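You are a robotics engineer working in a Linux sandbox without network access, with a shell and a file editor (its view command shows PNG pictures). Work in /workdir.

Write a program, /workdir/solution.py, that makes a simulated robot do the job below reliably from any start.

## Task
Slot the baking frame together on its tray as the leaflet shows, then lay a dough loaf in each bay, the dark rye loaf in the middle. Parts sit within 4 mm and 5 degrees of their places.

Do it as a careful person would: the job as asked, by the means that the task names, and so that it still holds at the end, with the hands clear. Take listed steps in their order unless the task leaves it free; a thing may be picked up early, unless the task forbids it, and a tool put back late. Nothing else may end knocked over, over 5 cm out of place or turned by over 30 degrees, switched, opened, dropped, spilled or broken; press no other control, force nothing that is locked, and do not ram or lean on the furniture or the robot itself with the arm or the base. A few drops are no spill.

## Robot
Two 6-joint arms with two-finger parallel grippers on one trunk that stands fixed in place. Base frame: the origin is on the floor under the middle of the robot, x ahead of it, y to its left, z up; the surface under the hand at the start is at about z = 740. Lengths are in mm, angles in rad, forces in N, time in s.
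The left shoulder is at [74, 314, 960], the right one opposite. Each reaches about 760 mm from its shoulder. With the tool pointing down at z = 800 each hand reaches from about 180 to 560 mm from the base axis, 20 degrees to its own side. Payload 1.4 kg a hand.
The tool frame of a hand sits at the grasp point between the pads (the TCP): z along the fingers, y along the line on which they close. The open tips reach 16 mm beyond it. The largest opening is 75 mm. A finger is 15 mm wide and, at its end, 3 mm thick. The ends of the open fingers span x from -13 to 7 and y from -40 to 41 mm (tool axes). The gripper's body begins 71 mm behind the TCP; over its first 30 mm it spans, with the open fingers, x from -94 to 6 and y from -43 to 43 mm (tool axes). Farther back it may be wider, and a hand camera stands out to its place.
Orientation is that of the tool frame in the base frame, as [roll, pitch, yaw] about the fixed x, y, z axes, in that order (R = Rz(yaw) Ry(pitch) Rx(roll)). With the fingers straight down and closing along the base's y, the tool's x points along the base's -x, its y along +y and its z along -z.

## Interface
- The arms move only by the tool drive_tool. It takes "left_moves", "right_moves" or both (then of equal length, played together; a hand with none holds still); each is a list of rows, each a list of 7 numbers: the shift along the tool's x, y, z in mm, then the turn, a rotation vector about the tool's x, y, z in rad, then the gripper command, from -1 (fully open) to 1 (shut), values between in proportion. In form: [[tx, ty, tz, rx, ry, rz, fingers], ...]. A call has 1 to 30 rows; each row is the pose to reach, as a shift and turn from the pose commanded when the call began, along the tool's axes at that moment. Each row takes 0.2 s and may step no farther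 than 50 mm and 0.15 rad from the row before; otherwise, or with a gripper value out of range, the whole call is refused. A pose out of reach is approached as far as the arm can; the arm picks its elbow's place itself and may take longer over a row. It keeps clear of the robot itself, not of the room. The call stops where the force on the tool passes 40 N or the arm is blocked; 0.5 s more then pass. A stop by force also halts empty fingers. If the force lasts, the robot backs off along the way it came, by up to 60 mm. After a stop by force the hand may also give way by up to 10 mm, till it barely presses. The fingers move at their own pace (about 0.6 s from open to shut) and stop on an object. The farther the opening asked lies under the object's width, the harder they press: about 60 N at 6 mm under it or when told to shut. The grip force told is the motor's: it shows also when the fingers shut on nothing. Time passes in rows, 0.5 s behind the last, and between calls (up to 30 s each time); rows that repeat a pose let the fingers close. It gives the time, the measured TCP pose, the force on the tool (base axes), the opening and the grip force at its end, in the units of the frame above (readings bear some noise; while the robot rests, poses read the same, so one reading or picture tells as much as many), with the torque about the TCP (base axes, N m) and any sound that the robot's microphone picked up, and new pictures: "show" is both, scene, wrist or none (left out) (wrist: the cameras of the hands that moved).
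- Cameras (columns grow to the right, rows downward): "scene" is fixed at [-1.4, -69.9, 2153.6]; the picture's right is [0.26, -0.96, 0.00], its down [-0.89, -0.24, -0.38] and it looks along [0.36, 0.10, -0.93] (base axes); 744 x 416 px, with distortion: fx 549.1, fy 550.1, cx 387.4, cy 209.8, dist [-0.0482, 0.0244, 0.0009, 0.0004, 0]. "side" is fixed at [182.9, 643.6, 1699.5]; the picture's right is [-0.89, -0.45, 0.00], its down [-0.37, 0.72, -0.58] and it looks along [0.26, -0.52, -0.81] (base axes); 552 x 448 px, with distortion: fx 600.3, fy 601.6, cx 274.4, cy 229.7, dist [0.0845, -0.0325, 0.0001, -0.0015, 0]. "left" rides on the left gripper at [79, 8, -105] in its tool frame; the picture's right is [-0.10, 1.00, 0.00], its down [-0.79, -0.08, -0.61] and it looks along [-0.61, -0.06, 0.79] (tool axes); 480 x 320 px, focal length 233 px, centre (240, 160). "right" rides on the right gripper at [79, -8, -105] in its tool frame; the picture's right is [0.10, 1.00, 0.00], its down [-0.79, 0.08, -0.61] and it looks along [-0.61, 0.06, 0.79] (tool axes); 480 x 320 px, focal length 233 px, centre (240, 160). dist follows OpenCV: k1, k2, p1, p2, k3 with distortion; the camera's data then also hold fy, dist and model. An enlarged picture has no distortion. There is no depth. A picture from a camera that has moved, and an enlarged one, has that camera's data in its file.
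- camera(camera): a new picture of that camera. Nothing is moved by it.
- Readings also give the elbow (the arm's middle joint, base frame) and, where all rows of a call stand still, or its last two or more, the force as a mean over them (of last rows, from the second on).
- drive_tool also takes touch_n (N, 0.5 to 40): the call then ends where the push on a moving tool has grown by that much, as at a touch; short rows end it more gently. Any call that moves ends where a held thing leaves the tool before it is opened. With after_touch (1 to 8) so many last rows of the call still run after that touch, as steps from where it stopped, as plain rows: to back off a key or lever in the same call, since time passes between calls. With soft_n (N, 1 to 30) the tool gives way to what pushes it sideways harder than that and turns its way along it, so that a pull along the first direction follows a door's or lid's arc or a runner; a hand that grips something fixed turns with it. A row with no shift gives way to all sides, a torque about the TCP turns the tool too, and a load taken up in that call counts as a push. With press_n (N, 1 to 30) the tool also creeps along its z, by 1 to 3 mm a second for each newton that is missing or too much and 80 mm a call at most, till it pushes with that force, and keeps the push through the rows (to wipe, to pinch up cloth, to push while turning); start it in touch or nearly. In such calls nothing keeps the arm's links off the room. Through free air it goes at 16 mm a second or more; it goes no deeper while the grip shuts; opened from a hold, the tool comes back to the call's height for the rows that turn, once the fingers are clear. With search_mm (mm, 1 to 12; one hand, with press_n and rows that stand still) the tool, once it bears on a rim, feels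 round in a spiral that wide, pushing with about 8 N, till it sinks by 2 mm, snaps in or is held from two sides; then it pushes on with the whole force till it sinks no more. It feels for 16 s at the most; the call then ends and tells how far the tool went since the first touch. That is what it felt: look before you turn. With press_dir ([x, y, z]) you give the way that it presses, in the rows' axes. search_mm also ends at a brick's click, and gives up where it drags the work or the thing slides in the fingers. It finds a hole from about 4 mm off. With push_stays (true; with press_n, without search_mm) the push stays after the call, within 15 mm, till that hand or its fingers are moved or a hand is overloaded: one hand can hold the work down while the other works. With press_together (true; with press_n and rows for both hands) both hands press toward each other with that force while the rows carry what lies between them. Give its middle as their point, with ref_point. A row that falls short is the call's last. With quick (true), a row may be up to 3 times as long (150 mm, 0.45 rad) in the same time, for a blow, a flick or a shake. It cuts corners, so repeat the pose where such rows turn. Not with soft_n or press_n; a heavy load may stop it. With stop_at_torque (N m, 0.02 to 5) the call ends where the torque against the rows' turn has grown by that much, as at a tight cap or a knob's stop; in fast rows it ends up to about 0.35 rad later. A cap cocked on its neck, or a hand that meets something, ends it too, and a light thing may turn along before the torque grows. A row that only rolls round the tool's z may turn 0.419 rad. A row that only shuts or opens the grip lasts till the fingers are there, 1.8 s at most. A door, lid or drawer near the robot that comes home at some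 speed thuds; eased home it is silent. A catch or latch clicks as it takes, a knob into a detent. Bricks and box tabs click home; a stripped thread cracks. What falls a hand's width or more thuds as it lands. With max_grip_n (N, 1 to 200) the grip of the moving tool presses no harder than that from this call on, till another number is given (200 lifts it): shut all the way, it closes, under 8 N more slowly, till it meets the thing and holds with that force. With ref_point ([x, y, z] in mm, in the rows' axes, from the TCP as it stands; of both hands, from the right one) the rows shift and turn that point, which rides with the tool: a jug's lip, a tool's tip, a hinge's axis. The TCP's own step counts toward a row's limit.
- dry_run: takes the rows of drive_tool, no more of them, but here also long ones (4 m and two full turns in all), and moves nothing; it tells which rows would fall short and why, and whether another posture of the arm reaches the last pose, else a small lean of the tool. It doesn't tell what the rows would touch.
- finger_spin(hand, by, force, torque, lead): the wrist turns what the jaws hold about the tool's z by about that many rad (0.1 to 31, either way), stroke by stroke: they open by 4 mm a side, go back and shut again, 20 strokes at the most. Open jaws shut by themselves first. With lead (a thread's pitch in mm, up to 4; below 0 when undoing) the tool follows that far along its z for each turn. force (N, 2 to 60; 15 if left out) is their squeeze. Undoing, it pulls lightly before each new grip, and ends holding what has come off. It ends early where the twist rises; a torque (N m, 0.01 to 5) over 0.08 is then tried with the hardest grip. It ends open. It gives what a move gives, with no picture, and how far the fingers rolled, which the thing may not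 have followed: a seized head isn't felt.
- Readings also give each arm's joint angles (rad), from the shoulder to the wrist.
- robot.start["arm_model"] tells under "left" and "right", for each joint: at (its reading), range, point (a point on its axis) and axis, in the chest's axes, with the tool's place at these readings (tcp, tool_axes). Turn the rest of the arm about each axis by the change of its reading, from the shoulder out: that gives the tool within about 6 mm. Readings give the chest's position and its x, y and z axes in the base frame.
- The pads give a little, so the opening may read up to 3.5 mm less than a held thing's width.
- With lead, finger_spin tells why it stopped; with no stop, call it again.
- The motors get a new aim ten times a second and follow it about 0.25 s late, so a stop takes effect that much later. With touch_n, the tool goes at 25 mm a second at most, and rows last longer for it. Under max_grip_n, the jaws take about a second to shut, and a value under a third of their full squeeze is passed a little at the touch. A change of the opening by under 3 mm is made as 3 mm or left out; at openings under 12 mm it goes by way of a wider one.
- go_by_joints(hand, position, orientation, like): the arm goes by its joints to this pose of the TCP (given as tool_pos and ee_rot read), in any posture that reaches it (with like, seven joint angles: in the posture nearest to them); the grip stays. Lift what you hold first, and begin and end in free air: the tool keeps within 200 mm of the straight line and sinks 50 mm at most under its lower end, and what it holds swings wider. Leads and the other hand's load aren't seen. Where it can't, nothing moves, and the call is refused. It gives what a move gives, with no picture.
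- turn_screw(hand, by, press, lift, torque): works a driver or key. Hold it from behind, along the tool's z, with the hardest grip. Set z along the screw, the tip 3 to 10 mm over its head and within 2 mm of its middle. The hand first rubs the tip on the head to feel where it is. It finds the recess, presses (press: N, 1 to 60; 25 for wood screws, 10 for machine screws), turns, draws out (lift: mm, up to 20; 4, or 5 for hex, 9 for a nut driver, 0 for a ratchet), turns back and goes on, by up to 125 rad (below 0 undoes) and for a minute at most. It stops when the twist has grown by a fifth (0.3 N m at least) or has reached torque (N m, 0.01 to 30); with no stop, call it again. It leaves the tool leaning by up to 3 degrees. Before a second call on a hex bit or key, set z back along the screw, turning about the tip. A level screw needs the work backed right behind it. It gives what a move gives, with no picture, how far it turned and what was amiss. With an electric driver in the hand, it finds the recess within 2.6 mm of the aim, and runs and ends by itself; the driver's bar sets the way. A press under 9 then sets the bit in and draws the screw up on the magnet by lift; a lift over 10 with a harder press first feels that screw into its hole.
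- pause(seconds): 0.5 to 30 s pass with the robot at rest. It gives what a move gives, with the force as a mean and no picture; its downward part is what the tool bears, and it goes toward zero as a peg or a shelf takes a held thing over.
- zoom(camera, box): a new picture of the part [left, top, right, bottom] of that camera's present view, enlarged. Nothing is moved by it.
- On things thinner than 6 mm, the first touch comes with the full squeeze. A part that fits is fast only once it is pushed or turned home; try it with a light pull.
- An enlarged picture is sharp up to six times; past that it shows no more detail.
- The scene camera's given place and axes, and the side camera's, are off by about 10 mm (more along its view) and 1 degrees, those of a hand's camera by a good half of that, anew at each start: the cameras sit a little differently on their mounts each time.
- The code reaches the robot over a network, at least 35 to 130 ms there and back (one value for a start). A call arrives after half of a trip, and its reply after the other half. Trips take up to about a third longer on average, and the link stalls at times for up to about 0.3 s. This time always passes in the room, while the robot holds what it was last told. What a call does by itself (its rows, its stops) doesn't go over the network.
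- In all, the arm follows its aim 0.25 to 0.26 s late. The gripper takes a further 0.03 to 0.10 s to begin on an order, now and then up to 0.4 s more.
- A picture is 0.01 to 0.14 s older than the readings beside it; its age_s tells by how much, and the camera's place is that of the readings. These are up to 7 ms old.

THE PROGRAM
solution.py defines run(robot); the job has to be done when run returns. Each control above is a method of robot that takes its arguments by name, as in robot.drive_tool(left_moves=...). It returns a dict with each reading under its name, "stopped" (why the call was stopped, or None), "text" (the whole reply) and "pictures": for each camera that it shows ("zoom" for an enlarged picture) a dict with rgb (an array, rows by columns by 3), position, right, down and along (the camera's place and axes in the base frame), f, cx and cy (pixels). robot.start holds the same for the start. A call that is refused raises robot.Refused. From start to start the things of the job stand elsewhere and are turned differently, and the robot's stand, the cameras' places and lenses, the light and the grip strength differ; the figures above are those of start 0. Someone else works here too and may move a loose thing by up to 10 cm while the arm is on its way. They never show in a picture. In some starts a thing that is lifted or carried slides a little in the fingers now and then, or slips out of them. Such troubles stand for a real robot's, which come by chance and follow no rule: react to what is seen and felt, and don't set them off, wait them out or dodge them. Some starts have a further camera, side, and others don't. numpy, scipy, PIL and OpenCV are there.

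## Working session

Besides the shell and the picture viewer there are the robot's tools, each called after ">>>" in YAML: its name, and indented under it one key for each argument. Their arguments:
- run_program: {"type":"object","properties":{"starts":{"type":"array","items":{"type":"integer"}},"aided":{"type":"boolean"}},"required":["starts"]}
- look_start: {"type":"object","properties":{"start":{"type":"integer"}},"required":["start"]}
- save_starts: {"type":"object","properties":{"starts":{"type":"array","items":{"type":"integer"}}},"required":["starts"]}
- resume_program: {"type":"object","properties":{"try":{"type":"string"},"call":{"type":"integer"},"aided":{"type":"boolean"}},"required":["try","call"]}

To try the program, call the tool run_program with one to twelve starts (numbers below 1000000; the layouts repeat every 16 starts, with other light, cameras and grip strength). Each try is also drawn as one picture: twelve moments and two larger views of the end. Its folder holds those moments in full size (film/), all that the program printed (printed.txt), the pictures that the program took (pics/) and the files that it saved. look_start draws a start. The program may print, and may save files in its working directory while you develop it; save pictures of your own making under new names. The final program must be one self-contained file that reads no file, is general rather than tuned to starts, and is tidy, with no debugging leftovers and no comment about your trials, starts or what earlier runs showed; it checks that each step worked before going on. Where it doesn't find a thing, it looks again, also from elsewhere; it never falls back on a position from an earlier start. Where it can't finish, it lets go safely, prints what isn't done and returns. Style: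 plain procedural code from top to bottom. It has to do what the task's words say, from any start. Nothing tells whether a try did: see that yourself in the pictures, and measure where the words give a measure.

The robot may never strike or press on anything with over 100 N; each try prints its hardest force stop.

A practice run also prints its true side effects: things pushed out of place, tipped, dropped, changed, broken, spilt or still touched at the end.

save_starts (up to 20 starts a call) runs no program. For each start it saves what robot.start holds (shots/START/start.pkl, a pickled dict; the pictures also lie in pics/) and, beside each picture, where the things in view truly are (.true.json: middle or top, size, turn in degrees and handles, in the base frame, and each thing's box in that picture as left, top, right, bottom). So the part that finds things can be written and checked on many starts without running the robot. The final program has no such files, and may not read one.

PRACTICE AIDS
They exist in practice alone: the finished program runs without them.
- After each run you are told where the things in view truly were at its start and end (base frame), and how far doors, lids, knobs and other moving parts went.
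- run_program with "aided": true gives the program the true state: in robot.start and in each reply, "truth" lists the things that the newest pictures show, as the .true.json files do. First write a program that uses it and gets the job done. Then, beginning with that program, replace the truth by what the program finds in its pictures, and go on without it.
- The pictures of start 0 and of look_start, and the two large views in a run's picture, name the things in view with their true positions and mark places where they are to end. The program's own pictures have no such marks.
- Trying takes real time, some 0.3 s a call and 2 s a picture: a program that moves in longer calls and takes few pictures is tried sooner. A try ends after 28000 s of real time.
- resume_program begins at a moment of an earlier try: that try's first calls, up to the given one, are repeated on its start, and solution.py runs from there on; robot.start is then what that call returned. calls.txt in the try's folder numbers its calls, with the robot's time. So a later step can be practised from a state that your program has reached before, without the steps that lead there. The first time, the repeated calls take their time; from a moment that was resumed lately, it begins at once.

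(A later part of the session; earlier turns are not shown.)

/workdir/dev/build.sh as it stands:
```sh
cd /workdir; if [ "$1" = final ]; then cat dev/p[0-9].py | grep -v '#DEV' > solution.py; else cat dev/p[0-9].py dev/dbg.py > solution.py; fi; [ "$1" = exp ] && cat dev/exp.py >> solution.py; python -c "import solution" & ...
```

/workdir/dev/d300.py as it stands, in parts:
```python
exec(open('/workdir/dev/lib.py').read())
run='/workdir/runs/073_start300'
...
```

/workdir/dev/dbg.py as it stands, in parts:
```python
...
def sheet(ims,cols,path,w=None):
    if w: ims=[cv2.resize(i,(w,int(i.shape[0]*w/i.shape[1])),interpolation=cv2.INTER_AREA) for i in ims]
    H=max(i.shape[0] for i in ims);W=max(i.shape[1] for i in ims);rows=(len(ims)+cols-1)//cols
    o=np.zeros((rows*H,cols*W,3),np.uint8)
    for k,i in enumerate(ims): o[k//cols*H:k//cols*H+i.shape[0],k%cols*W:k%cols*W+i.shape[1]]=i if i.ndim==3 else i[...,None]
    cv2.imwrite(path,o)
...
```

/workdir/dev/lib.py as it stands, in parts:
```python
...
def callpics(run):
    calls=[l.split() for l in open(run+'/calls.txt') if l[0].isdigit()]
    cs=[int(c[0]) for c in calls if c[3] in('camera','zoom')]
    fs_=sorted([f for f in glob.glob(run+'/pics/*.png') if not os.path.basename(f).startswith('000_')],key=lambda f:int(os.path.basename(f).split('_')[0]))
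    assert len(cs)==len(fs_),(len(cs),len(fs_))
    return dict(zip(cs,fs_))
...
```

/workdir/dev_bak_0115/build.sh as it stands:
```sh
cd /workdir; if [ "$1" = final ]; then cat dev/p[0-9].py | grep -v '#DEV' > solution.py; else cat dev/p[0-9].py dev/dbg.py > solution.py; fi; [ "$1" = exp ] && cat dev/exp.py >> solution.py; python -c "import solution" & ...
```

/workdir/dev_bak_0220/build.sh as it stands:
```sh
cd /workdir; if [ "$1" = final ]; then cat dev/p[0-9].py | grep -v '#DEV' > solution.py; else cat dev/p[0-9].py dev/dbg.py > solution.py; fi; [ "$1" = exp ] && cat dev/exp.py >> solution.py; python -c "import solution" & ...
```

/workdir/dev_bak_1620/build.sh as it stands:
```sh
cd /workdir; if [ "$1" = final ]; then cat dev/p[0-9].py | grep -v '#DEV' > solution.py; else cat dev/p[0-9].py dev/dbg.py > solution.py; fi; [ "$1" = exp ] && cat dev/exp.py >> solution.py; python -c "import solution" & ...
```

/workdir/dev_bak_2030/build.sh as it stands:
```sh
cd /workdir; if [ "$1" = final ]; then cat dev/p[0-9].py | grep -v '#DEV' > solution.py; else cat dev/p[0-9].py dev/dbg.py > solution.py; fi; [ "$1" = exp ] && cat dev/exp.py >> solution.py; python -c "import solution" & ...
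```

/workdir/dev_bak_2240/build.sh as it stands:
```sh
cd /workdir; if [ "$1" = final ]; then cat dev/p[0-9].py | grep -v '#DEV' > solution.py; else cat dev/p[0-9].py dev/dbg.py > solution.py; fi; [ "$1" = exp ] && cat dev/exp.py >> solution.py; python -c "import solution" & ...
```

>>> run_program:
  starts: [2000,2001,2002,2003,2004,2005,2006,2007,2008,2009,2010,2011]
  aided: false

```text
start 2000: the program ran to its end; ended at 783 s after 491 calls; force stops 0; side effects: none; picture: runs/089_start2000/film.png
truly, at the start (base frame, mm): frame baking tray middle [451.0, 9.0, 748.0], turned -95.0 degrees; long frame side middle [605.0, 35.0, 767.0], turned -92.0 degrees; long frame side middle [651.0, 74.0, 767.0], turned -88.0 degrees; frame cross board middle [465.0, 236.0, 767.0], turned 2.0 degrees; frame cross board middle [426.0, 304.0, 767.0], turned 0.0 degrees; frame cross board middle [476.0, 346.0, 767.0], turned 4.0 degrees; frame cross board middle [486.0, 422.0, 767.0], turned 18.0 degrees; rye dough loaf middle [386.0, -242.0, 771.0], turned -83.0 degrees; white dough loaf middle [543.0, -290.0, 771.0], turned 139.0 degrees; white dough loaf middle [703.0, -278.0, 759.0], turned 150.0 degrees; floured loaf board middle [515.0, -283.0, 746.0], turned -86.0 degrees
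truly, at the end (base frame, mm): frame baking tray middle [451.0, 9.0, 748.0], turned -95.0 degrees; long frame side middle [514.0, 2.0, 771.0], turned -95.0 degrees; long frame side middle [388.0, 13.0, 771.0], turned -95.0 degrees; frame cross board middle [447.0, -36.0, 771.0], turned -5.0 degrees; frame cross board middle [439.0, -124.0, 771.0], turned -5.0 degrees; frame cross board middle [455.0, 51.0, 771.0], turned -5.0 degrees; frame cross board middle [463.0, 139.0, 771.0], turned -5.0 degrees; rye dough loaf middle [451.0, 6.0, 763.0], turned -5.0 degrees; white dough loaf middle [460.0, 95.0, 763.0], turned 175.0 degrees; white dough loaf middle [444.0, -79.0, 763.0], turned 176.0 degrees
The frame is together and the loaves are in their bays.

start 2001: the program ran to its end; ended at 776 s after 449 calls; force stops 0; side effects: none; picture: runs/089_start2001/film.png
truly, at the start (base frame, mm): frame baking tray middle [383.0, -107.0, 748.0], turned 87.0 degrees; long frame side middle [520.0, -115.0, 767.0], turned -93.0 degrees; long frame side middle [574.0, -3.0, 767.0], turned -92.0 degrees; frame cross board middle [338.0, 110.0, 767.0], turned -3.0 degrees; frame cross board middle [522.0, 192.0, 767.0], turned 3.0 degrees; frame cross board middle [405.0, 242.0, 767.0], turned -4.0 degrees; frame cross board middle [452.0, 332.0, 767.0], turned 26.0 degrees; rye dough loaf middle [285.0, -390.0, 765.0], turned 112.0 degrees; white dough loaf middle [482.0, -368.0, 771.0], turned -120.0 degrees; white dough loaf middle [626.0, -378.0, 765.0], turned 159.0 degrees; floured loaf board middle [455.0, -412.0, 746.0], turned -81.0 degrees
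truly, at the end (base frame, mm): frame baking tray middle [383.0, -107.0, 748.0], turned 87.0 degrees; long frame side middle [446.0, -112.0, 771.0], turned -94.0 degrees; long frame side middle [320.0, -104.0, 771.0], turned -94.0 degrees; frame cross board middle [374.0, -240.0, 771.0], turned -4.0 degrees; frame cross board middle [391.0, 24.0, 771.0], turned -4.0 degrees; frame cross board middle [380.0, -152.0, 771.0], turned -4.0 degrees; frame cross board middle [385.0, -64.0, 772.0], turned -4.0 degrees; rye dough loaf middle [384.0, -108.0, 763.0], turned 176.0 degrees; white dough loaf middle [387.0, -20.0, 763.0], turned 177.0 degrees; white dough loaf middle [377.0, -195.0, 763.0], turned 176.0 degrees; floured loaf board middle [454.0, -412.0, 746.0], turned -81.0 degrees
The frame is together and the loaves are in their bays.

start 2002: the program ran to its end; ended at 991 s after 636 calls; force stops 0; side effects: none; picture: runs/089_start2002/film.png
truly, at the start (base frame, mm): frame baking tray middle [434.0, 7.0, 748.0], turned -87.0 degrees; long frame side middle [586.0, -40.0, 767.0], turned -96.0 degrees; long frame side middle [665.0, -44.0, 767.0], turned -77.0 degrees; frame cross board middle [525.0, 231.0, 767.0], turned -11.0 degrees; frame cross board middle [493.0, 283.0, 767.0], turned 6.0 degrees; frame cross board middle [489.0, 346.0, 767.0], turned -7.0 degrees; frame cross board middle [490.0, 427.0, 767.0], turned -22.0 degrees; rye dough loaf middle [411.0, -289.0, 771.0], turned 58.0 degrees; white dough loaf middle [531.0, -311.0, 771.0], turned -92.0 degrees; white dough loaf middle [712.0, -313.0, 759.0], turned 133.0 degrees; floured loaf board middle [531.0, -311.0, 746.0], turned -87.0 degrees
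truly, at the end (base frame, mm): frame baking tray middle [434.0, 7.0, 748.0], turned -87.0 degrees; long frame side middle [498.0, 9.0, 771.0], turned -87.0 degrees; long frame side middle [371.0, 3.0, 771.0], turned -87.0 degrees; frame cross board middle [429.0, 138.0, 771.0], turned 3.0 degrees; frame cross board middle [436.0, -38.0, 771.0], turned 3.0 degrees; frame cross board middle [440.0, -126.0, 772.0], turned 3.0 degrees; frame cross board middle [432.0, 50.0, 772.0], turned 3.0 degrees; rye dough loaf middle [432.0, 6.0, 763.0], turned 2.0 degrees; white dough loaf middle [429.0, 93.0, 763.0], turned -178.0 degrees; white dough loaf middle [438.0, -82.0, 763.0], turned -177.0 degrees
The frame is together and the loaves are in their bays.

start 2003: the program ran to its end; ended at 779 s after 483 calls; force stops 0; side effects: none; picture: runs/089_start2003/film.png
truly, at the start (base frame, mm): frame baking tray middle [378.0, -137.0, 748.0], turned -82.0 degrees; long frame side middle [543.0, -104.0, 767.0], turned -87.0 degrees; long frame side middle [610.0, -64.0, 767.0], turned -82.0 degrees; frame cross board middle [481.0, 87.0, 767.0], turned 6.0 degrees; frame cross board middle [409.0, 145.0, 767.0], turned 4.0 degrees; frame cross board middle [413.0, 195.0, 767.0], turned 5.0 degrees; frame cross board middle [522.0, 265.0, 767.0], turned -22.0 degrees; rye dough loaf middle [297.0, -505.0, 767.0], turned 124.0 degrees; white dough loaf middle [416.0, -407.0, 771.0], turned 71.0 degrees; white dough loaf middle [594.0, -387.0, 768.0], turned -34.0 degrees; floured loaf board middle [446.0, -435.0, 746.0], turned -84.0 degrees
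truly, at the end (base frame, mm): frame baking tray middle [378.0, -137.0, 748.0], turned -82.0 degrees; long frame side middle [441.0, -129.0, 771.0], turned -82.0 degrees; long frame side middle [315.0, -145.0, 771.0], turned -82.0 degrees; frame cross board middle [397.0, -268.0, 772.0], turned 7.0 degrees; frame cross board middle [384.0, -181.0, 772.0], turned 7.0 degrees; frame cross board middle [372.0, -94.0, 771.0], turned 7.0 degrees; frame cross board middle [360.0, -6.0, 771.0], turned 8.0 degrees; rye dough loaf middle [379.0, -137.0, 763.0], turned -174.0 degrees; white dough loaf middle [366.0, -50.0, 763.0], turned 8.0 degrees; white dough loaf middle [390.0, -224.0, 763.0], turned 7.0 degrees
The frame is together and the loaves are in their bays.

start 2004: the program ran to its end; ended at 707 s after 450 calls; force stops 0; side effects: none; picture: runs/089_start2004/film.png
truly, at the start (base frame, mm): frame baking tray middle [310.0, -40.0, 748.0], turned 86.0 degrees; long frame side middle [450.0, 12.0, 767.0], turned -92.0 degrees; long frame side middle [488.0, 128.0, 767.0], turned -89.0 degrees; frame cross board middle [250.0, 223.0, 767.0], turned 7.0 degrees; frame cross board middle [350.0, 295.0, 767.0], turned 0.0 degrees; frame cross board middle [372.0, 331.0, 767.0], turned 2.0 degrees; frame cross board middle [419.0, 402.0, 767.0], turned -20.0 degrees; rye dough loaf middle [249.0, -459.0, 766.0], turned 13.0 degrees; white dough loaf middle [354.0, -340.0, 771.0], turned -85.0 degrees; white dough loaf middle [466.0, -346.0, 771.0], turned 139.0 degrees; floured loaf board middle [354.0, -340.0, 746.0], turned -80.0 degrees; baking frame leaflet middle [640.0, 24.0, 873.0], turned -87.0 degrees
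truly, at the end (base frame, mm): frame baking tray middle [310.0, -40.0, 748.0], turned 86.0 degrees; long frame side middle [374.0, -43.0, 771.0], turned -95.0 degrees; long frame side middle [247.0, -33.0, 771.0], turned -95.0 degrees; frame cross board middle [300.0, -170.0, 771.0], turned -4.0 degrees; frame cross board middle [306.0, -82.0, 772.0], turned -4.0 degrees; frame cross board middle [314.0, 6.0, 771.0], turned -4.0 degrees; frame cross board middle [321.0, 93.0, 772.0], turned -4.0 degrees; rye dough loaf middle [310.0, -39.0, 763.0], turned -5.0 degrees; white dough loaf middle [303.0, -125.0, 763.0], turned -4.0 degrees; white dough loaf middle [315.0, 49.0, 763.0], turned 175.0 degrees; floured loaf board middle [354.0, -340.0, 746.0], turned -80.0 degrees
The frame is together and the loaves are in their bays.

start 2005: the program ran to its end; ended at 1270 s after 761 calls; force stops 0; side effects: none; picture: runs/089_start2005/film.png
truly, at the start (base frame, mm): frame baking tray middle [415.0, -20.0, 748.0], turned -88.0 degrees; long frame side middle [549.0, -43.0, 767.0], turned -87.0 degrees; long frame side middle [629.0, -21.0, 767.0], turned -95.0 degrees; frame cross board middle [447.0, 189.0, 767.0], turned 6.0 degrees; frame cross board middle [392.0, 237.0, 767.0], turned 6.0 degrees; frame cross board middle [350.0, 284.0, 767.0], turned -6.0 degrees; frame cross board middle [588.0, 318.0, 767.0], turned 6.0 degrees; rye dough loaf middle [273.0, -378.0, 771.0], turned -68.0 degrees; white dough loaf middle [367.0, -387.0, 771.0], turned -60.0 degrees; white dough loaf middle [538.0, -321.0, 771.0], turned 61.0 degrees; floured loaf board middle [408.0, -358.0, 746.0], turned -72.0 degrees
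truly, at the end (base frame, mm): frame baking tray middle [415.0, -20.0, 748.0], turned -88.0 degrees; long frame side middle [478.0, -19.0, 771.0], turned -89.0 degrees; long frame side middle [351.0, -23.0, 771.0], turned -89.0 degrees; frame cross board middle [413.0, 23.0, 772.0], turned 2.0 degrees; frame cross board middle [415.0, -64.0, 772.0], turned 2.0 degrees; frame cross board middle [412.0, 111.0, 771.0], turned 2.0 degrees; frame cross board middle [418.0, -153.0, 771.0], turned 2.0 degrees; rye dough loaf middle [415.0, -20.0, 763.0], turned 2.0 degrees; white dough loaf middle [416.0, -108.0, 763.0], turned 2.0 degrees; white dough loaf middle [411.0, 67.0, 763.0], turned 2.0 degrees
The frame is together and the loaves are in their bays.

start 2006: the program ran to its end; ended at 748 s after 491 calls; force stops 0; side effects: none; picture: runs/089_start2006/film.png
truly, at the start (base frame, mm): frame baking tray middle [464.0, -71.0, 748.0], turned -90.0 degrees; long frame side middle [609.0, -122.0, 767.0], turned -92.0 degrees; long frame side middle [647.0, -77.0, 767.0], turned -91.0 degrees; frame cross board middle [428.0, 139.0, 767.0], turned 1.0 degrees; frame cross board middle [537.0, 195.0, 767.0], turned 1.0 degrees; frame cross board middle [544.0, 252.0, 767.0], turned 5.0 degrees; frame cross board middle [533.0, 313.0, 767.0], turned 13.0 degrees; rye dough loaf middle [354.0, -498.0, 771.0], turned 105.0 degrees; white dough loaf middle [469.0, -428.0, 771.0], turned -77.0 degrees; white dough loaf middle [635.0, -387.0, 759.0], turned -76.0 degrees; floured loaf board middle [469.0, -428.0, 746.0], turned -72.0 degrees
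truly, at the end (base frame, mm): frame baking tray middle [464.0, -71.0, 748.0], turned -90.0 degrees; long frame side middle [528.0, -71.0, 771.0], turned -90.0 degrees; long frame side middle [401.0, -70.0, 771.0], turned -90.0 degrees; frame cross board middle [464.0, -202.0, 772.0], turned 0.0 degrees; frame cross board middle [464.0, -115.0, 772.0], turned 0.0 degrees; frame cross board middle [465.0, -26.0, 771.0], turned -1.0 degrees; frame cross board middle [466.0, 62.0, 771.0], turned 0.0 degrees; rye dough loaf middle [464.0, -70.0, 763.0], turned 179.0 degrees; white dough loaf middle [464.0, 18.0, 763.0], turned 0.0 degrees; white dough loaf middle [464.0, -158.0, 763.0], turned 179.0 degrees; floured loaf board middle [469.0, -428.0, 746.0], turned -72.0 degrees
The frame is together and the loaves are in their bays.

start 2007: the program ran to its end; ended at 908 s after 595 calls; force stops 0; side effects: none; picture: runs/089_start2007/film.png
truly, at the start (base frame, mm): frame baking tray middle [373.0, -34.0, 748.0], turned 99.0 degrees; long frame side middle [548.0, -29.0, 767.0], turned -89.0 degrees; long frame side middle [592.0, 8.0, 767.0], turned -90.0 degrees; frame cross board middle [472.0, 167.0, 767.0], turned 0.0 degrees; frame cross board middle [504.0, 218.0, 767.0], turned -1.0 degrees; frame cross board middle [455.0, 285.0, 767.0], turned 3.0 degrees; frame cross board middle [408.0, 352.0, 767.0], turned -21.0 degrees; rye dough loaf middle [313.0, -433.0, 765.0], turned -123.0 degrees; white dough loaf middle [486.0, -382.0, 771.0], turned -95.0 degrees; white dough loaf middle [582.0, -447.0, 771.0], turned -79.0 degrees; floured loaf board middle [486.0, -382.0, 746.0], turned -90.0 degrees
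truly, at the end (base frame, mm): frame baking tray middle [374.0, -34.0, 748.0], turned 99.0 degrees; long frame side middle [436.0, -24.0, 771.0], turned -81.0 degrees; long frame side middle [310.0, -45.0, 771.0], turned -81.0 degrees; frame cross board middle [394.0, -165.0, 771.0], turned 9.0 degrees; frame cross board middle [366.0, 9.0, 772.0], turned 9.0 degrees; frame cross board middle [380.0, -78.0, 771.0], turned 9.0 degrees; frame cross board middle [352.0, 95.0, 771.0], turned 9.0 degrees; rye dough loaf middle [373.0, -34.0, 763.0], turned -171.0 degrees; white dough loaf middle [360.0, 54.0, 763.0], turned -172.0 degrees; white dough loaf middle [387.0, -121.0, 763.0], turned 9.0 degrees; floured loaf board middle [486.0, -382.0, 746.0], turned -90.0 degrees
The frame is together and the loaves are in their bays.

start 2008: the program ran to its end; ended at 765 s after 478 calls; force stops 0; side effects: none; picture: runs/089_start2008/film.png
truly, at the start (base frame, mm): frame baking tray middle [410.0, 50.0, 748.0], turned -90.0 degrees; long frame side middle [549.0, 40.0, 767.0], turned -89.0 degrees; long frame side middle [584.0, 86.0, 767.0], turned -91.0 degrees; frame cross board middle [386.0, 294.0, 767.0], turned 2.0 degrees; frame cross board middle [495.0, 340.0, 767.0], turned 3.0 degrees; frame cross board middle [412.0, 379.0, 767.0], turned 0.0 degrees; frame cross board middle [355.0, 475.0, 767.0], turned 10.0 degrees; rye dough loaf middle [258.0, -139.0, 759.0], turned 81.0 degrees; white dough loaf middle [470.0, -231.0, 771.0], turned 62.0 degrees; white dough loaf middle [576.0, -321.0, 771.0], turned 127.0 degrees; floured loaf board middle [461.0, -301.0, 746.0], turned -95.0 degrees
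truly, at the end (base frame, mm): frame baking tray middle [410.0, 50.0, 748.0], turned -90.0 degrees; long frame side middle [473.0, 50.0, 771.0], turned -90.0 degrees; long frame side middle [346.0, 50.0, 771.0], turned -90.0 degrees; frame cross board middle [410.0, 6.0, 772.0], turned 0.0 degrees; frame cross board middle [409.0, 94.0, 772.0], turned 0.0 degrees; frame cross board middle [409.0, -82.0, 771.0], turned 0.0 degrees; frame cross board middle [408.0, 182.0, 772.0], turned 0.0 degrees; rye dough loaf middle [410.0, 49.0, 763.0], turned 0.0 degrees; white dough loaf middle [410.0, 136.0, 763.0], turned 0.0 degrees; white dough loaf middle [409.0, -38.0, 763.0], turned -180.0 degrees; floured loaf board middle [461.0, -301.0, 746.0], turned -95.0 degrees
The frame is together and the loaves are in their bays.

start 2009: the program ran to its end; ended at 1119 s after 735 calls; force stops 0; side effects: none; picture: runs/089_start2009/film.png
truly, at the start (base frame, mm): frame baking tray middle [492.0, 57.0, 748.0], turned -101.0 degrees; long frame side middle [659.0, 72.0, 767.0], turned -90.0 degrees; long frame side middle [704.0, 71.0, 767.0], turned -92.0 degrees; frame cross board middle [480.0, 270.0, 767.0], turned 0.0 degrees; frame cross board middle [557.0, 330.0, 767.0], turned -13.0 degrees; frame cross board middle [550.0, 382.0, 767.0], turned 3.0 degrees; frame cross board middle [469.0, 433.0, 767.0], turned 9.0 degrees; rye dough loaf middle [433.0, -232.0, 771.0], turned -126.0 degrees; white dough loaf middle [661.0, -195.0, 771.0], turned 7.0 degrees; white dough loaf middle [680.0, -320.0, 771.0], turned 17.0 degrees; floured loaf board middle [559.0, -260.0, 746.0], turned -98.0 degrees
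truly, at the end (base frame, mm): frame baking tray middle [492.0, 58.0, 748.0], turned -101.0 degrees; long frame side middle [555.0, 44.0, 771.0], turned -101.0 degrees; long frame side middle [430.0, 69.0, 771.0], turned -101.0 degrees; frame cross board middle [485.0, 13.0, 771.0], turned -11.0 degrees; frame cross board middle [467.0, -73.0, 771.0], turned -11.0 degrees; frame cross board middle [518.0, 186.0, 772.0], turned -11.0 degrees; frame cross board middle [501.0, 100.0, 771.0], turned -11.0 degrees; rye dough loaf middle [491.0, 56.0, 763.0], turned 170.0 degrees; white dough loaf middle [508.0, 143.0, 763.0], turned -10.0 degrees; white dough loaf middle [475.0, -29.0, 763.0], turned -10.0 degrees
The frame is together and the loaves are in their bays.

start 2010: the program ran to its end; ended at 841 s after 479 calls; force stops 0; side effects: none; picture: runs/089_start2010/film.png
truly, at the start (base frame, mm): frame baking tray middle [369.0, -30.0, 748.0], turned -88.0 degrees; long frame side middle [499.0, -71.0, 767.0], turned -90.0 degrees; long frame side middle [539.0, -8.0, 767.0], turned -86.0 degrees; frame cross board middle [426.0, 176.0, 767.0], turned -1.0 degrees; frame cross board middle [383.0, 236.0, 767.0], turned -2.0 degrees; frame cross board middle [316.0, 285.0, 767.0], turned 2.0 degrees; frame cross board middle [398.0, 369.0, 767.0], turned 19.0 degrees; rye dough loaf middle [286.0, -309.0, 771.0], turned 141.0 degrees; white dough loaf middle [419.0, -330.0, 771.0], turned 13.0 degrees; white dough loaf middle [482.0, -445.0, 771.0], turned 102.0 degrees; floured loaf board middle [398.0, -379.0, 746.0], turned -88.0 degrees; baking frame leaflet middle [713.0, -117.0, 873.0], turned -103.0 degrees
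truly, at the end (base frame, mm): frame baking tray middle [369.0, -30.0, 748.0], turned -88.0 degrees; long frame side middle [433.0, -28.0, 771.0], turned -88.0 degrees; long frame side middle [306.0, -32.0, 771.0], turned -88.0 degrees; frame cross board middle [374.0, -162.0, 772.0], turned 2.0 degrees; frame cross board middle [365.0, 102.0, 771.0], turned 2.0 degrees; frame cross board middle [371.0, -74.0, 772.0], turned 2.0 degrees; frame cross board middle [368.0, 14.0, 771.0], turned 2.0 degrees; rye dough loaf middle [368.0, -31.0, 763.0], turned -178.0 degrees; white dough loaf middle [365.0, 56.0, 763.0], turned 2.0 degrees; white dough loaf middle [373.0, -117.0, 763.0], turned 180.0 degrees; floured loaf board middle [398.0, -379.0, 746.0], turned -88.0 degrees
The frame is together and the loaves are in their bays.

start 2011: the program ran to its end; ended at 706 s after 446 calls; force stops 0; side effects: none; picture: runs/089_start2011/film.png
truly, at the start (base frame, mm): frame baking tray middle [307.0, -78.0, 748.0], turned -93.0 degrees; long frame side middle [473.0, -95.0, 767.0], turned -81.0 degrees; long frame side middle [543.0, -48.0, 767.0], turned -89.0 degrees; frame cross board middle [305.0, 168.0, 767.0], turned 15.0 degrees; frame cross board middle [365.0, 230.0, 767.0], turned -9.0 degrees; frame cross board middle [341.0, 297.0, 767.0], turned -2.0 degrees; frame cross board middle [279.0, 385.0, 767.0], turned 37.0 degrees; rye dough loaf middle [161.0, -447.0, 759.0], turned 2.0 degrees; white dough loaf middle [309.0, -290.0, 766.0], turned -174.0 degrees; white dough loaf middle [447.0, -437.0, 771.0], turned 55.0 degrees; floured loaf board middle [343.0, -388.0, 746.0], turned -83.0 degrees; baking frame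 leaflet middle [699.0, 17.0, 873.0], turned -83.0 degrees
truly, at the end (base frame, mm): frame baking tray middle [307.0, -78.0, 748.0], turned -93.0 degrees; long frame side middle [370.0, -81.0, 771.0], turned -93.0 degrees; long frame side middle [243.0, -76.0, 771.0], turned -93.0 degrees; frame cross board middle [300.0, -210.0, 772.0], turned -2.0 degrees; frame cross board middle [309.0, -35.0, 771.0], turned -2.0 degrees; frame cross board middle [305.0, -123.0, 772.0], turned -2.0 degrees; frame cross board middle [314.0, 53.0, 771.0], turned -2.0 degrees; rye dough loaf middle [307.0, -79.0, 763.0], turned -3.0 degrees; white dough loaf middle [312.0, 7.0, 763.0], turned 176.0 degrees; white dough loaf middle [303.0, -166.0, 763.0], turned -2.0 degrees
The frame is together and the loaves are in their bays.
```

```bash
cd /workdir; ls runs/089_start2000 | head; cat runs/089_start2000/printed.txt | head -5; cat > /tmp/meas.py <<'E'
import numpy as np
D={2000:((451,9,-95),[(514,2,-95),(388,13,-95)],[(447,-36,-5),(439,-124,-5),(455,51,-5),(463,139,-5)],[(451,6,-5)],[(460,95,175),(444,-79,176)]),
2001:((383,-107,87),[(446,-112,-94),(320,-104,-94)],[(374,-240,-4),(391,24,-4),(380,-152,-4),(385,-64,-4)],[(384,-108,176)],[(387,-20,177),(377,-195,176)]),
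2002:((434,7,-87),[(498,9,-87),(371,3,-87)],[(429,138,3),(436,-38,3),(440,-126,3),(432,50,3)],[(432,6,2)],[(429,93,-178),(438,-82,-177)]),
2003:((378,-137,-82),[(441,-129,-82),(315,-145,-82)],[(397,-268,7),(384,-181,7),(372,-94,7),(360,-6,8)],[(379,-137,-174)],[(366,-50,8),(390,-224,7)]),
2004:((310,-40,86),[(374,-43,-95),(247,-33,-95)],[(300,-170,-4),(306,-82,-4),(314,6,-4),(321,93,-4)],[(310,-39,-5)],[(303,-125,-4),(315,49,175)]),
2005:((415,-20,-88),[(478,-19,-89),(351,-23,-89)],[(413,23,2),(415,-64,2),(412,111,2),(418,-153,2)],[(415,-20,2)],[(416,-108,2),(411,67,2)]),
2006:((464,-71,-90),[(528,-71,-90),(401,-70,-90)],[(464,-202,0),(464,-115,0),(465,-26,-1),(466,62,0)],[(464,-70,179)],[(464,18,0),(464,-158,179)]),
2007:((374,-34,99),[(436,-24,-81),(310,-45,-81)],[(394,-165,9),(366,9,9),(380,-78,9),(352,95,9)],[(373,-34,-171)],[(360,54,-172),(387,-121,9)]),
2008:((410,50,-90),[(473,50,-90),(346,50,-90)],[(410,6,0),(409,94,0),(409,-82,0),(408,182,0)],[(410,49,0)],[(410,136,0),(409,-38,-180)]),
2009:((492,58,-101),[(555,44,-101),(430,69,-101)],[(485,13,-11),(467,-73,-11),(518,186,-11),(501,100,-11)],[(491,56,170)],[(508,143,-10),(475,-29,-10)]),
2010:((369,-30,-88),[(433,-28,-88),(306,-32,-88)],[(374,-162,2),(365,102,2),(371,-74,2),(368,14,2)],[(368,-31,-178)],[(365,56,2),(373,-117,180)]),
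2011:((307,-78,-93),[(370,-81,-93),(243,-76,-93)],[(300,-210,-2),(309,-35,-2),(305,-123,-2),(314,53,-2)],[(307,-79,-3)],[(312,7,176),(303,-166,-2)])}
def meas(D):
  for s,(t,*G) in D.items():
    a=np.radians(t[2]);R=np.array([[np.cos(a),np.sin(a)],[-np.sin(a),np.cos(a)]]);out=[]
    for g,pl,y in zip(G,([(0,63.5),(0,-63.5)],[(x,0) for x in(-132,-44,44,132)],[(0,0)],[(88,0),(-88,0)]),(0,90,90,90)):
        d=np.array([[np.linalg.norm(R@(np.array(p[:2])-t[:2])-q) for q in pl] for p in g]);assert len(set(d.argmin(1)))==len(pl)
        out.append('%.1f/%d'%(d.min(1).max(),max(abs((p[2]-t[2]-y+90)%180-90) for p in g)))
    print(s,'long cross rye white (mm/deg):',*out)
if __name__=='__main__': meas(D)
E
python /tmp/meas.py; python - <<'E'
from PIL import Image
im=Image.open('/workdir/runs/089_start2005/film.png');print(im.size)
E
```

```text
calls.txt
film
film.png
pics
printed.txt
solution.py
The frame is together and the loaves are in their bays.
2000 long cross rye white (mm/deg): 1.6/0 1.8/0 3.0/0 2.1/1
2001 long cross rye white (mm/deg): 1.7/1 2.4/1 1.4/1 1.4/1
2002 long cross rye white (mm/deg): 1.4/0 2.1/0 2.2/1 1.9/1
2003 long cross rye white (mm/deg): 0.8/0 0.7/1 1.0/2 0.3/1
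2004 long cross rye white (mm/deg): 2.6/1 2.3/0 1.0/1 2.9/1
2005 long cross rye white (mm/deg): 1.3/1 1.9/0 0.0/0 2.1/0
2006 long cross rye white (mm/deg): 1.1/0 2.2/1 1.0/1 1.0/1
2007 long cross rye white (mm/deg): 1.7/0 1.9/0 1.0/0 1.1/1
2008 long cross rye white (mm/deg): 0.5/0 2.0/0 1.0/0 2.0/0
2009 long cross rye white (mm/deg): 2.0/0 2.3/0 2.2/1 1.6/1
2010 long cross rye white (mm/deg): 0.6/0 0.6/0 1.4/0 2.2/2
2011 long cross rye white (mm/deg): 1.4/0 1.1/1 1.0/0 2.9/1
(1280, 1000)
```

View /workdir/runs/089_start2005/film.png

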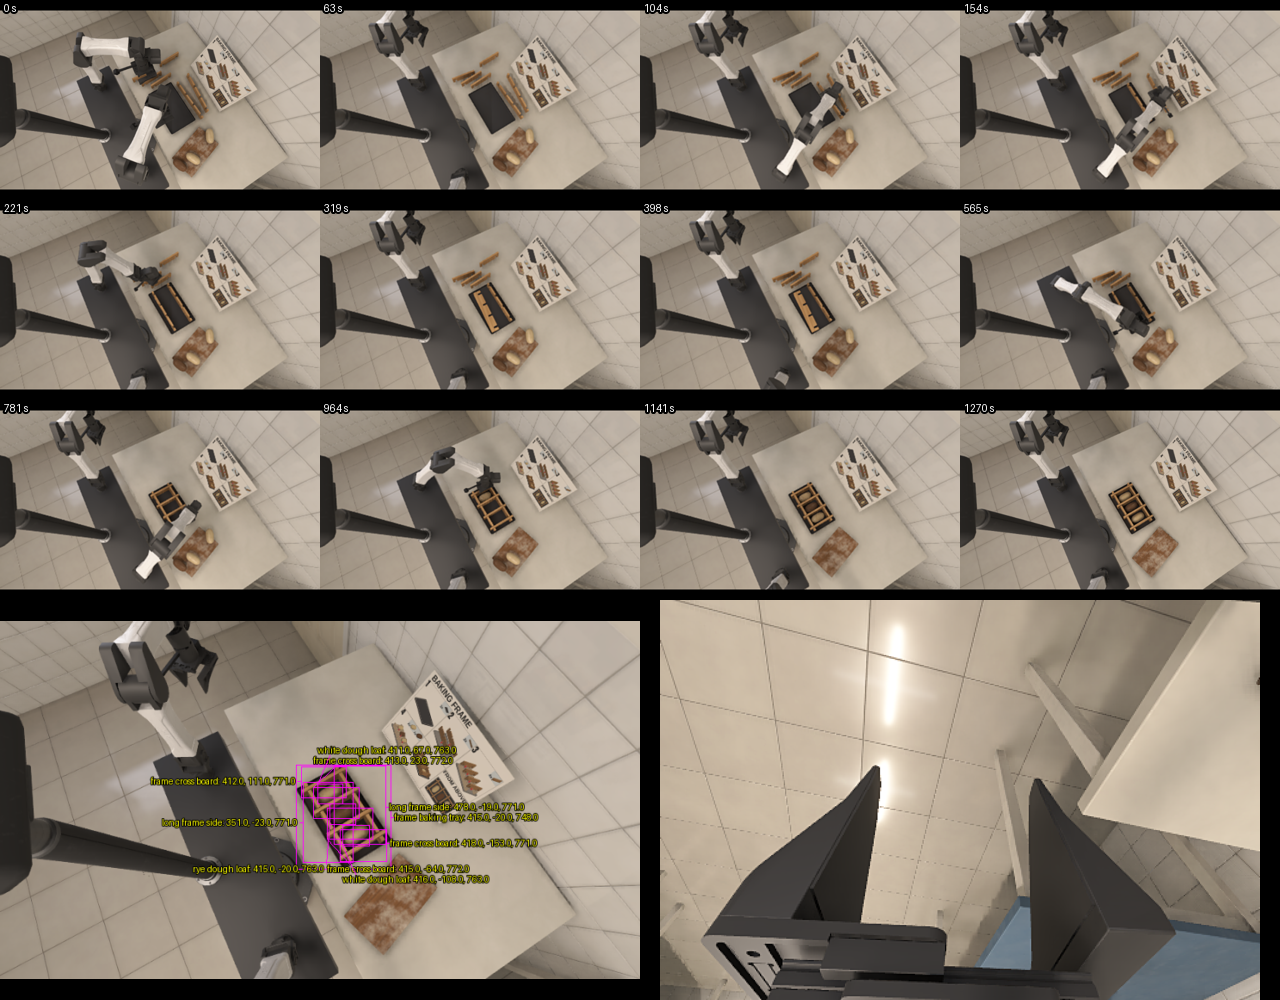

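```bash
cd /workdir && head -3 runs/089_start2005/calls.txt | cut -c1-200; for d in runs/089_start*; do echo "$d $(grep -ci 'left the tool\|stopped' $d/calls.txt)"; done; awk '$2>205 && $2<300' runs/089_start2005/calls.txt | cut -c1-150 | head -70
```

```text
1 0.9 s go_by_joints
2 5.9 s drive_tool
3 6.7 s go_by_joints
runs/089_start2000 0
runs/089_start2001 0
runs/089_start2002 0
runs/089_start2003 0
runs/089_start2004 0
runs/089_start2005 0
runs/089_start2006 0
runs/089_start2007 0
runs/089_start2008 0
runs/089_start2009 0
runs/089_start2010 0
runs/089_start2011 0
120 208.3 s drive_tool
121 213.7 s drive_tool
122 213.8 s zoom
123 213.9 s zoom
124 214.0 s camera
125 217.4 s drive_tool
126 217.5 s camera
127 219.1 s drive_tool
128 220.5 s drive_tool
129 223.7 s drive_tool
130 223.8 s camera
131 225.4 s drive_tool
132 227.4 s drive_tool
133 231.5 s drive_tool
134 236.3 s drive_tool
135 236.4 s zoom
136 236.5 s zoom
137 236.6 s camera
138 241.0 s drive_tool
139 242.4 s drive_tool
140 244.0 s drive_tool
141 245.4 s drive_tool
142 246.8 s drive_tool
143 248.2 s drive_tool
144 249.6 s drive_tool
145 251.0 s drive_tool
146 251.1 s zoom
147 251.2 s zoom
148 251.3 s camera
149 253.4 s drive_tool
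150 253.5 s zoom
151 253.6 s zoom
152 253.7 s camera
153 257.0 s drive_tool
154 259.8 s drive_tool
155 259.9 s zoom
156 260.0 s zoom
157 261.5 s drive_tool
158 261.6 s zoom
159 261.7 s zoom
160 261.8 s camera
161 263.2 s zoom
162 263.3 s zoom
163 264.9 s drive_tool
164 265.0 s zoom
165 265.1 s zoom
166 265.2 s camera
167 266.5 s zoom
168 266.6 s zoom
169 272.5 s drive_tool
170 272.6 s zoom
171 272.7 s zoom
172 272.8 s camera
173 277.8 s drive_tool
174 277.9 s zoom
175 278.0 s zoom
176 278.1 s camera
177 281.6 s drive_tool
178 283.6 s drive_tool
179 287.2 s drive_tool
180 289.2 s drive_tool
181 289.3 s zoom
182 289.4 s zoom
183 289.5 s camera
184 295.8 s drive_tool
185 295.9 s zoom
186 296.0 s zoom
187 296.1 s zoom
188 296.2 s zoom
```

```bash
cd /workdir && python - <<'E'
exec(open('/workdir/dev/lib.py').read())
P=callpics('runs/089_start2005')
ims=[]
for c in (146,147,148,150,151,152,155,156,158,159,160,164):
    i=cv2.imread(P[c]);cv2.putText(i,str(c),(5,30),0,1,(0,255,255),2);ims.append(i)
sheet(ims,3,'/tmp/s.jpg',520)
E
```

```text
(no output)
```

View /tmp/s.jpg

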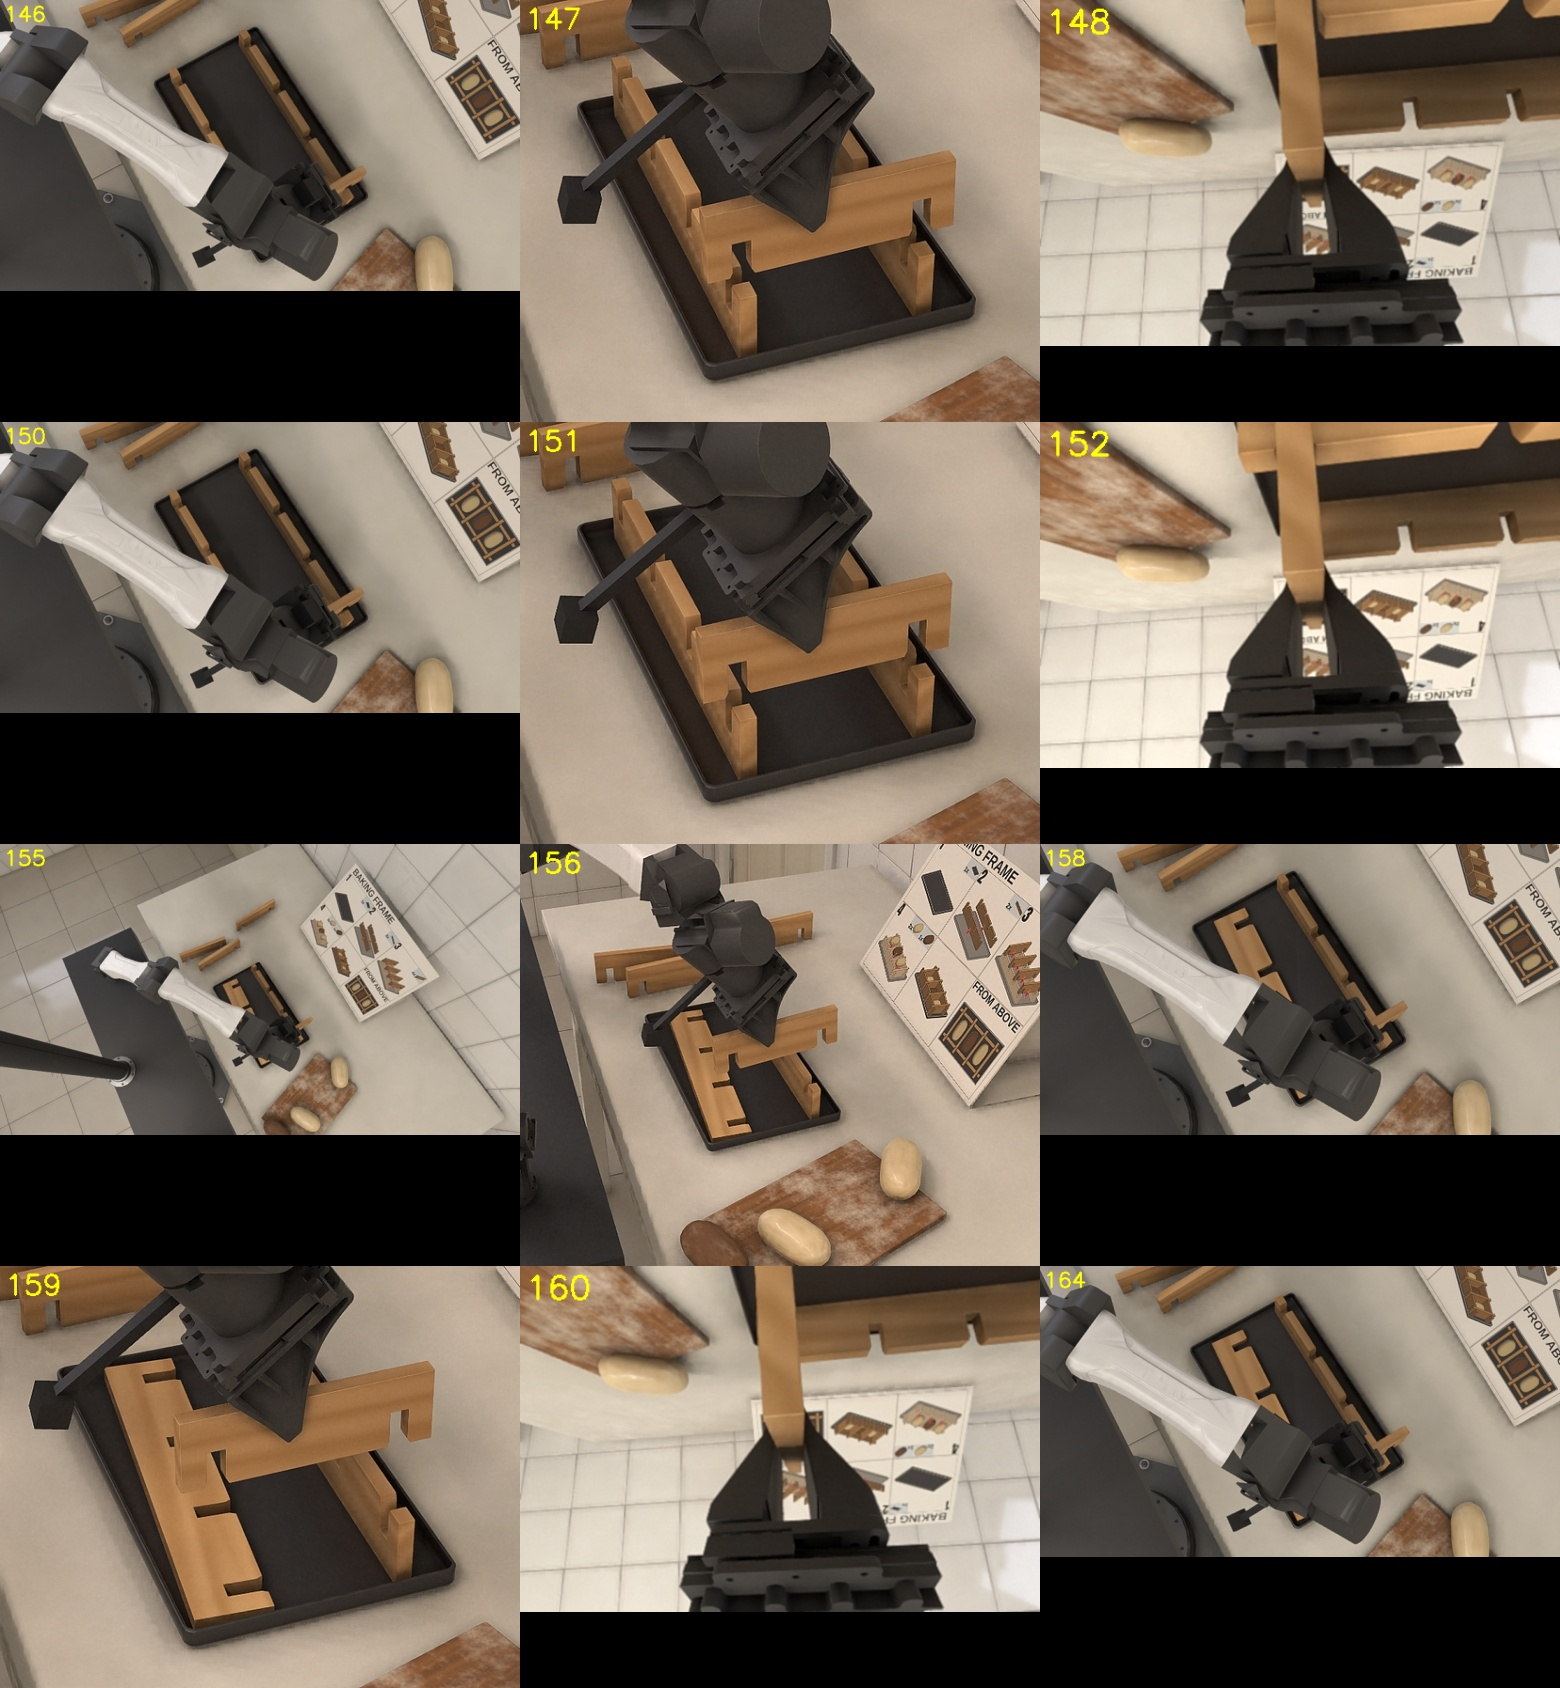

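```bash
cd /workdir && sh dev/build.sh
```

```text
2556 solution.py
```

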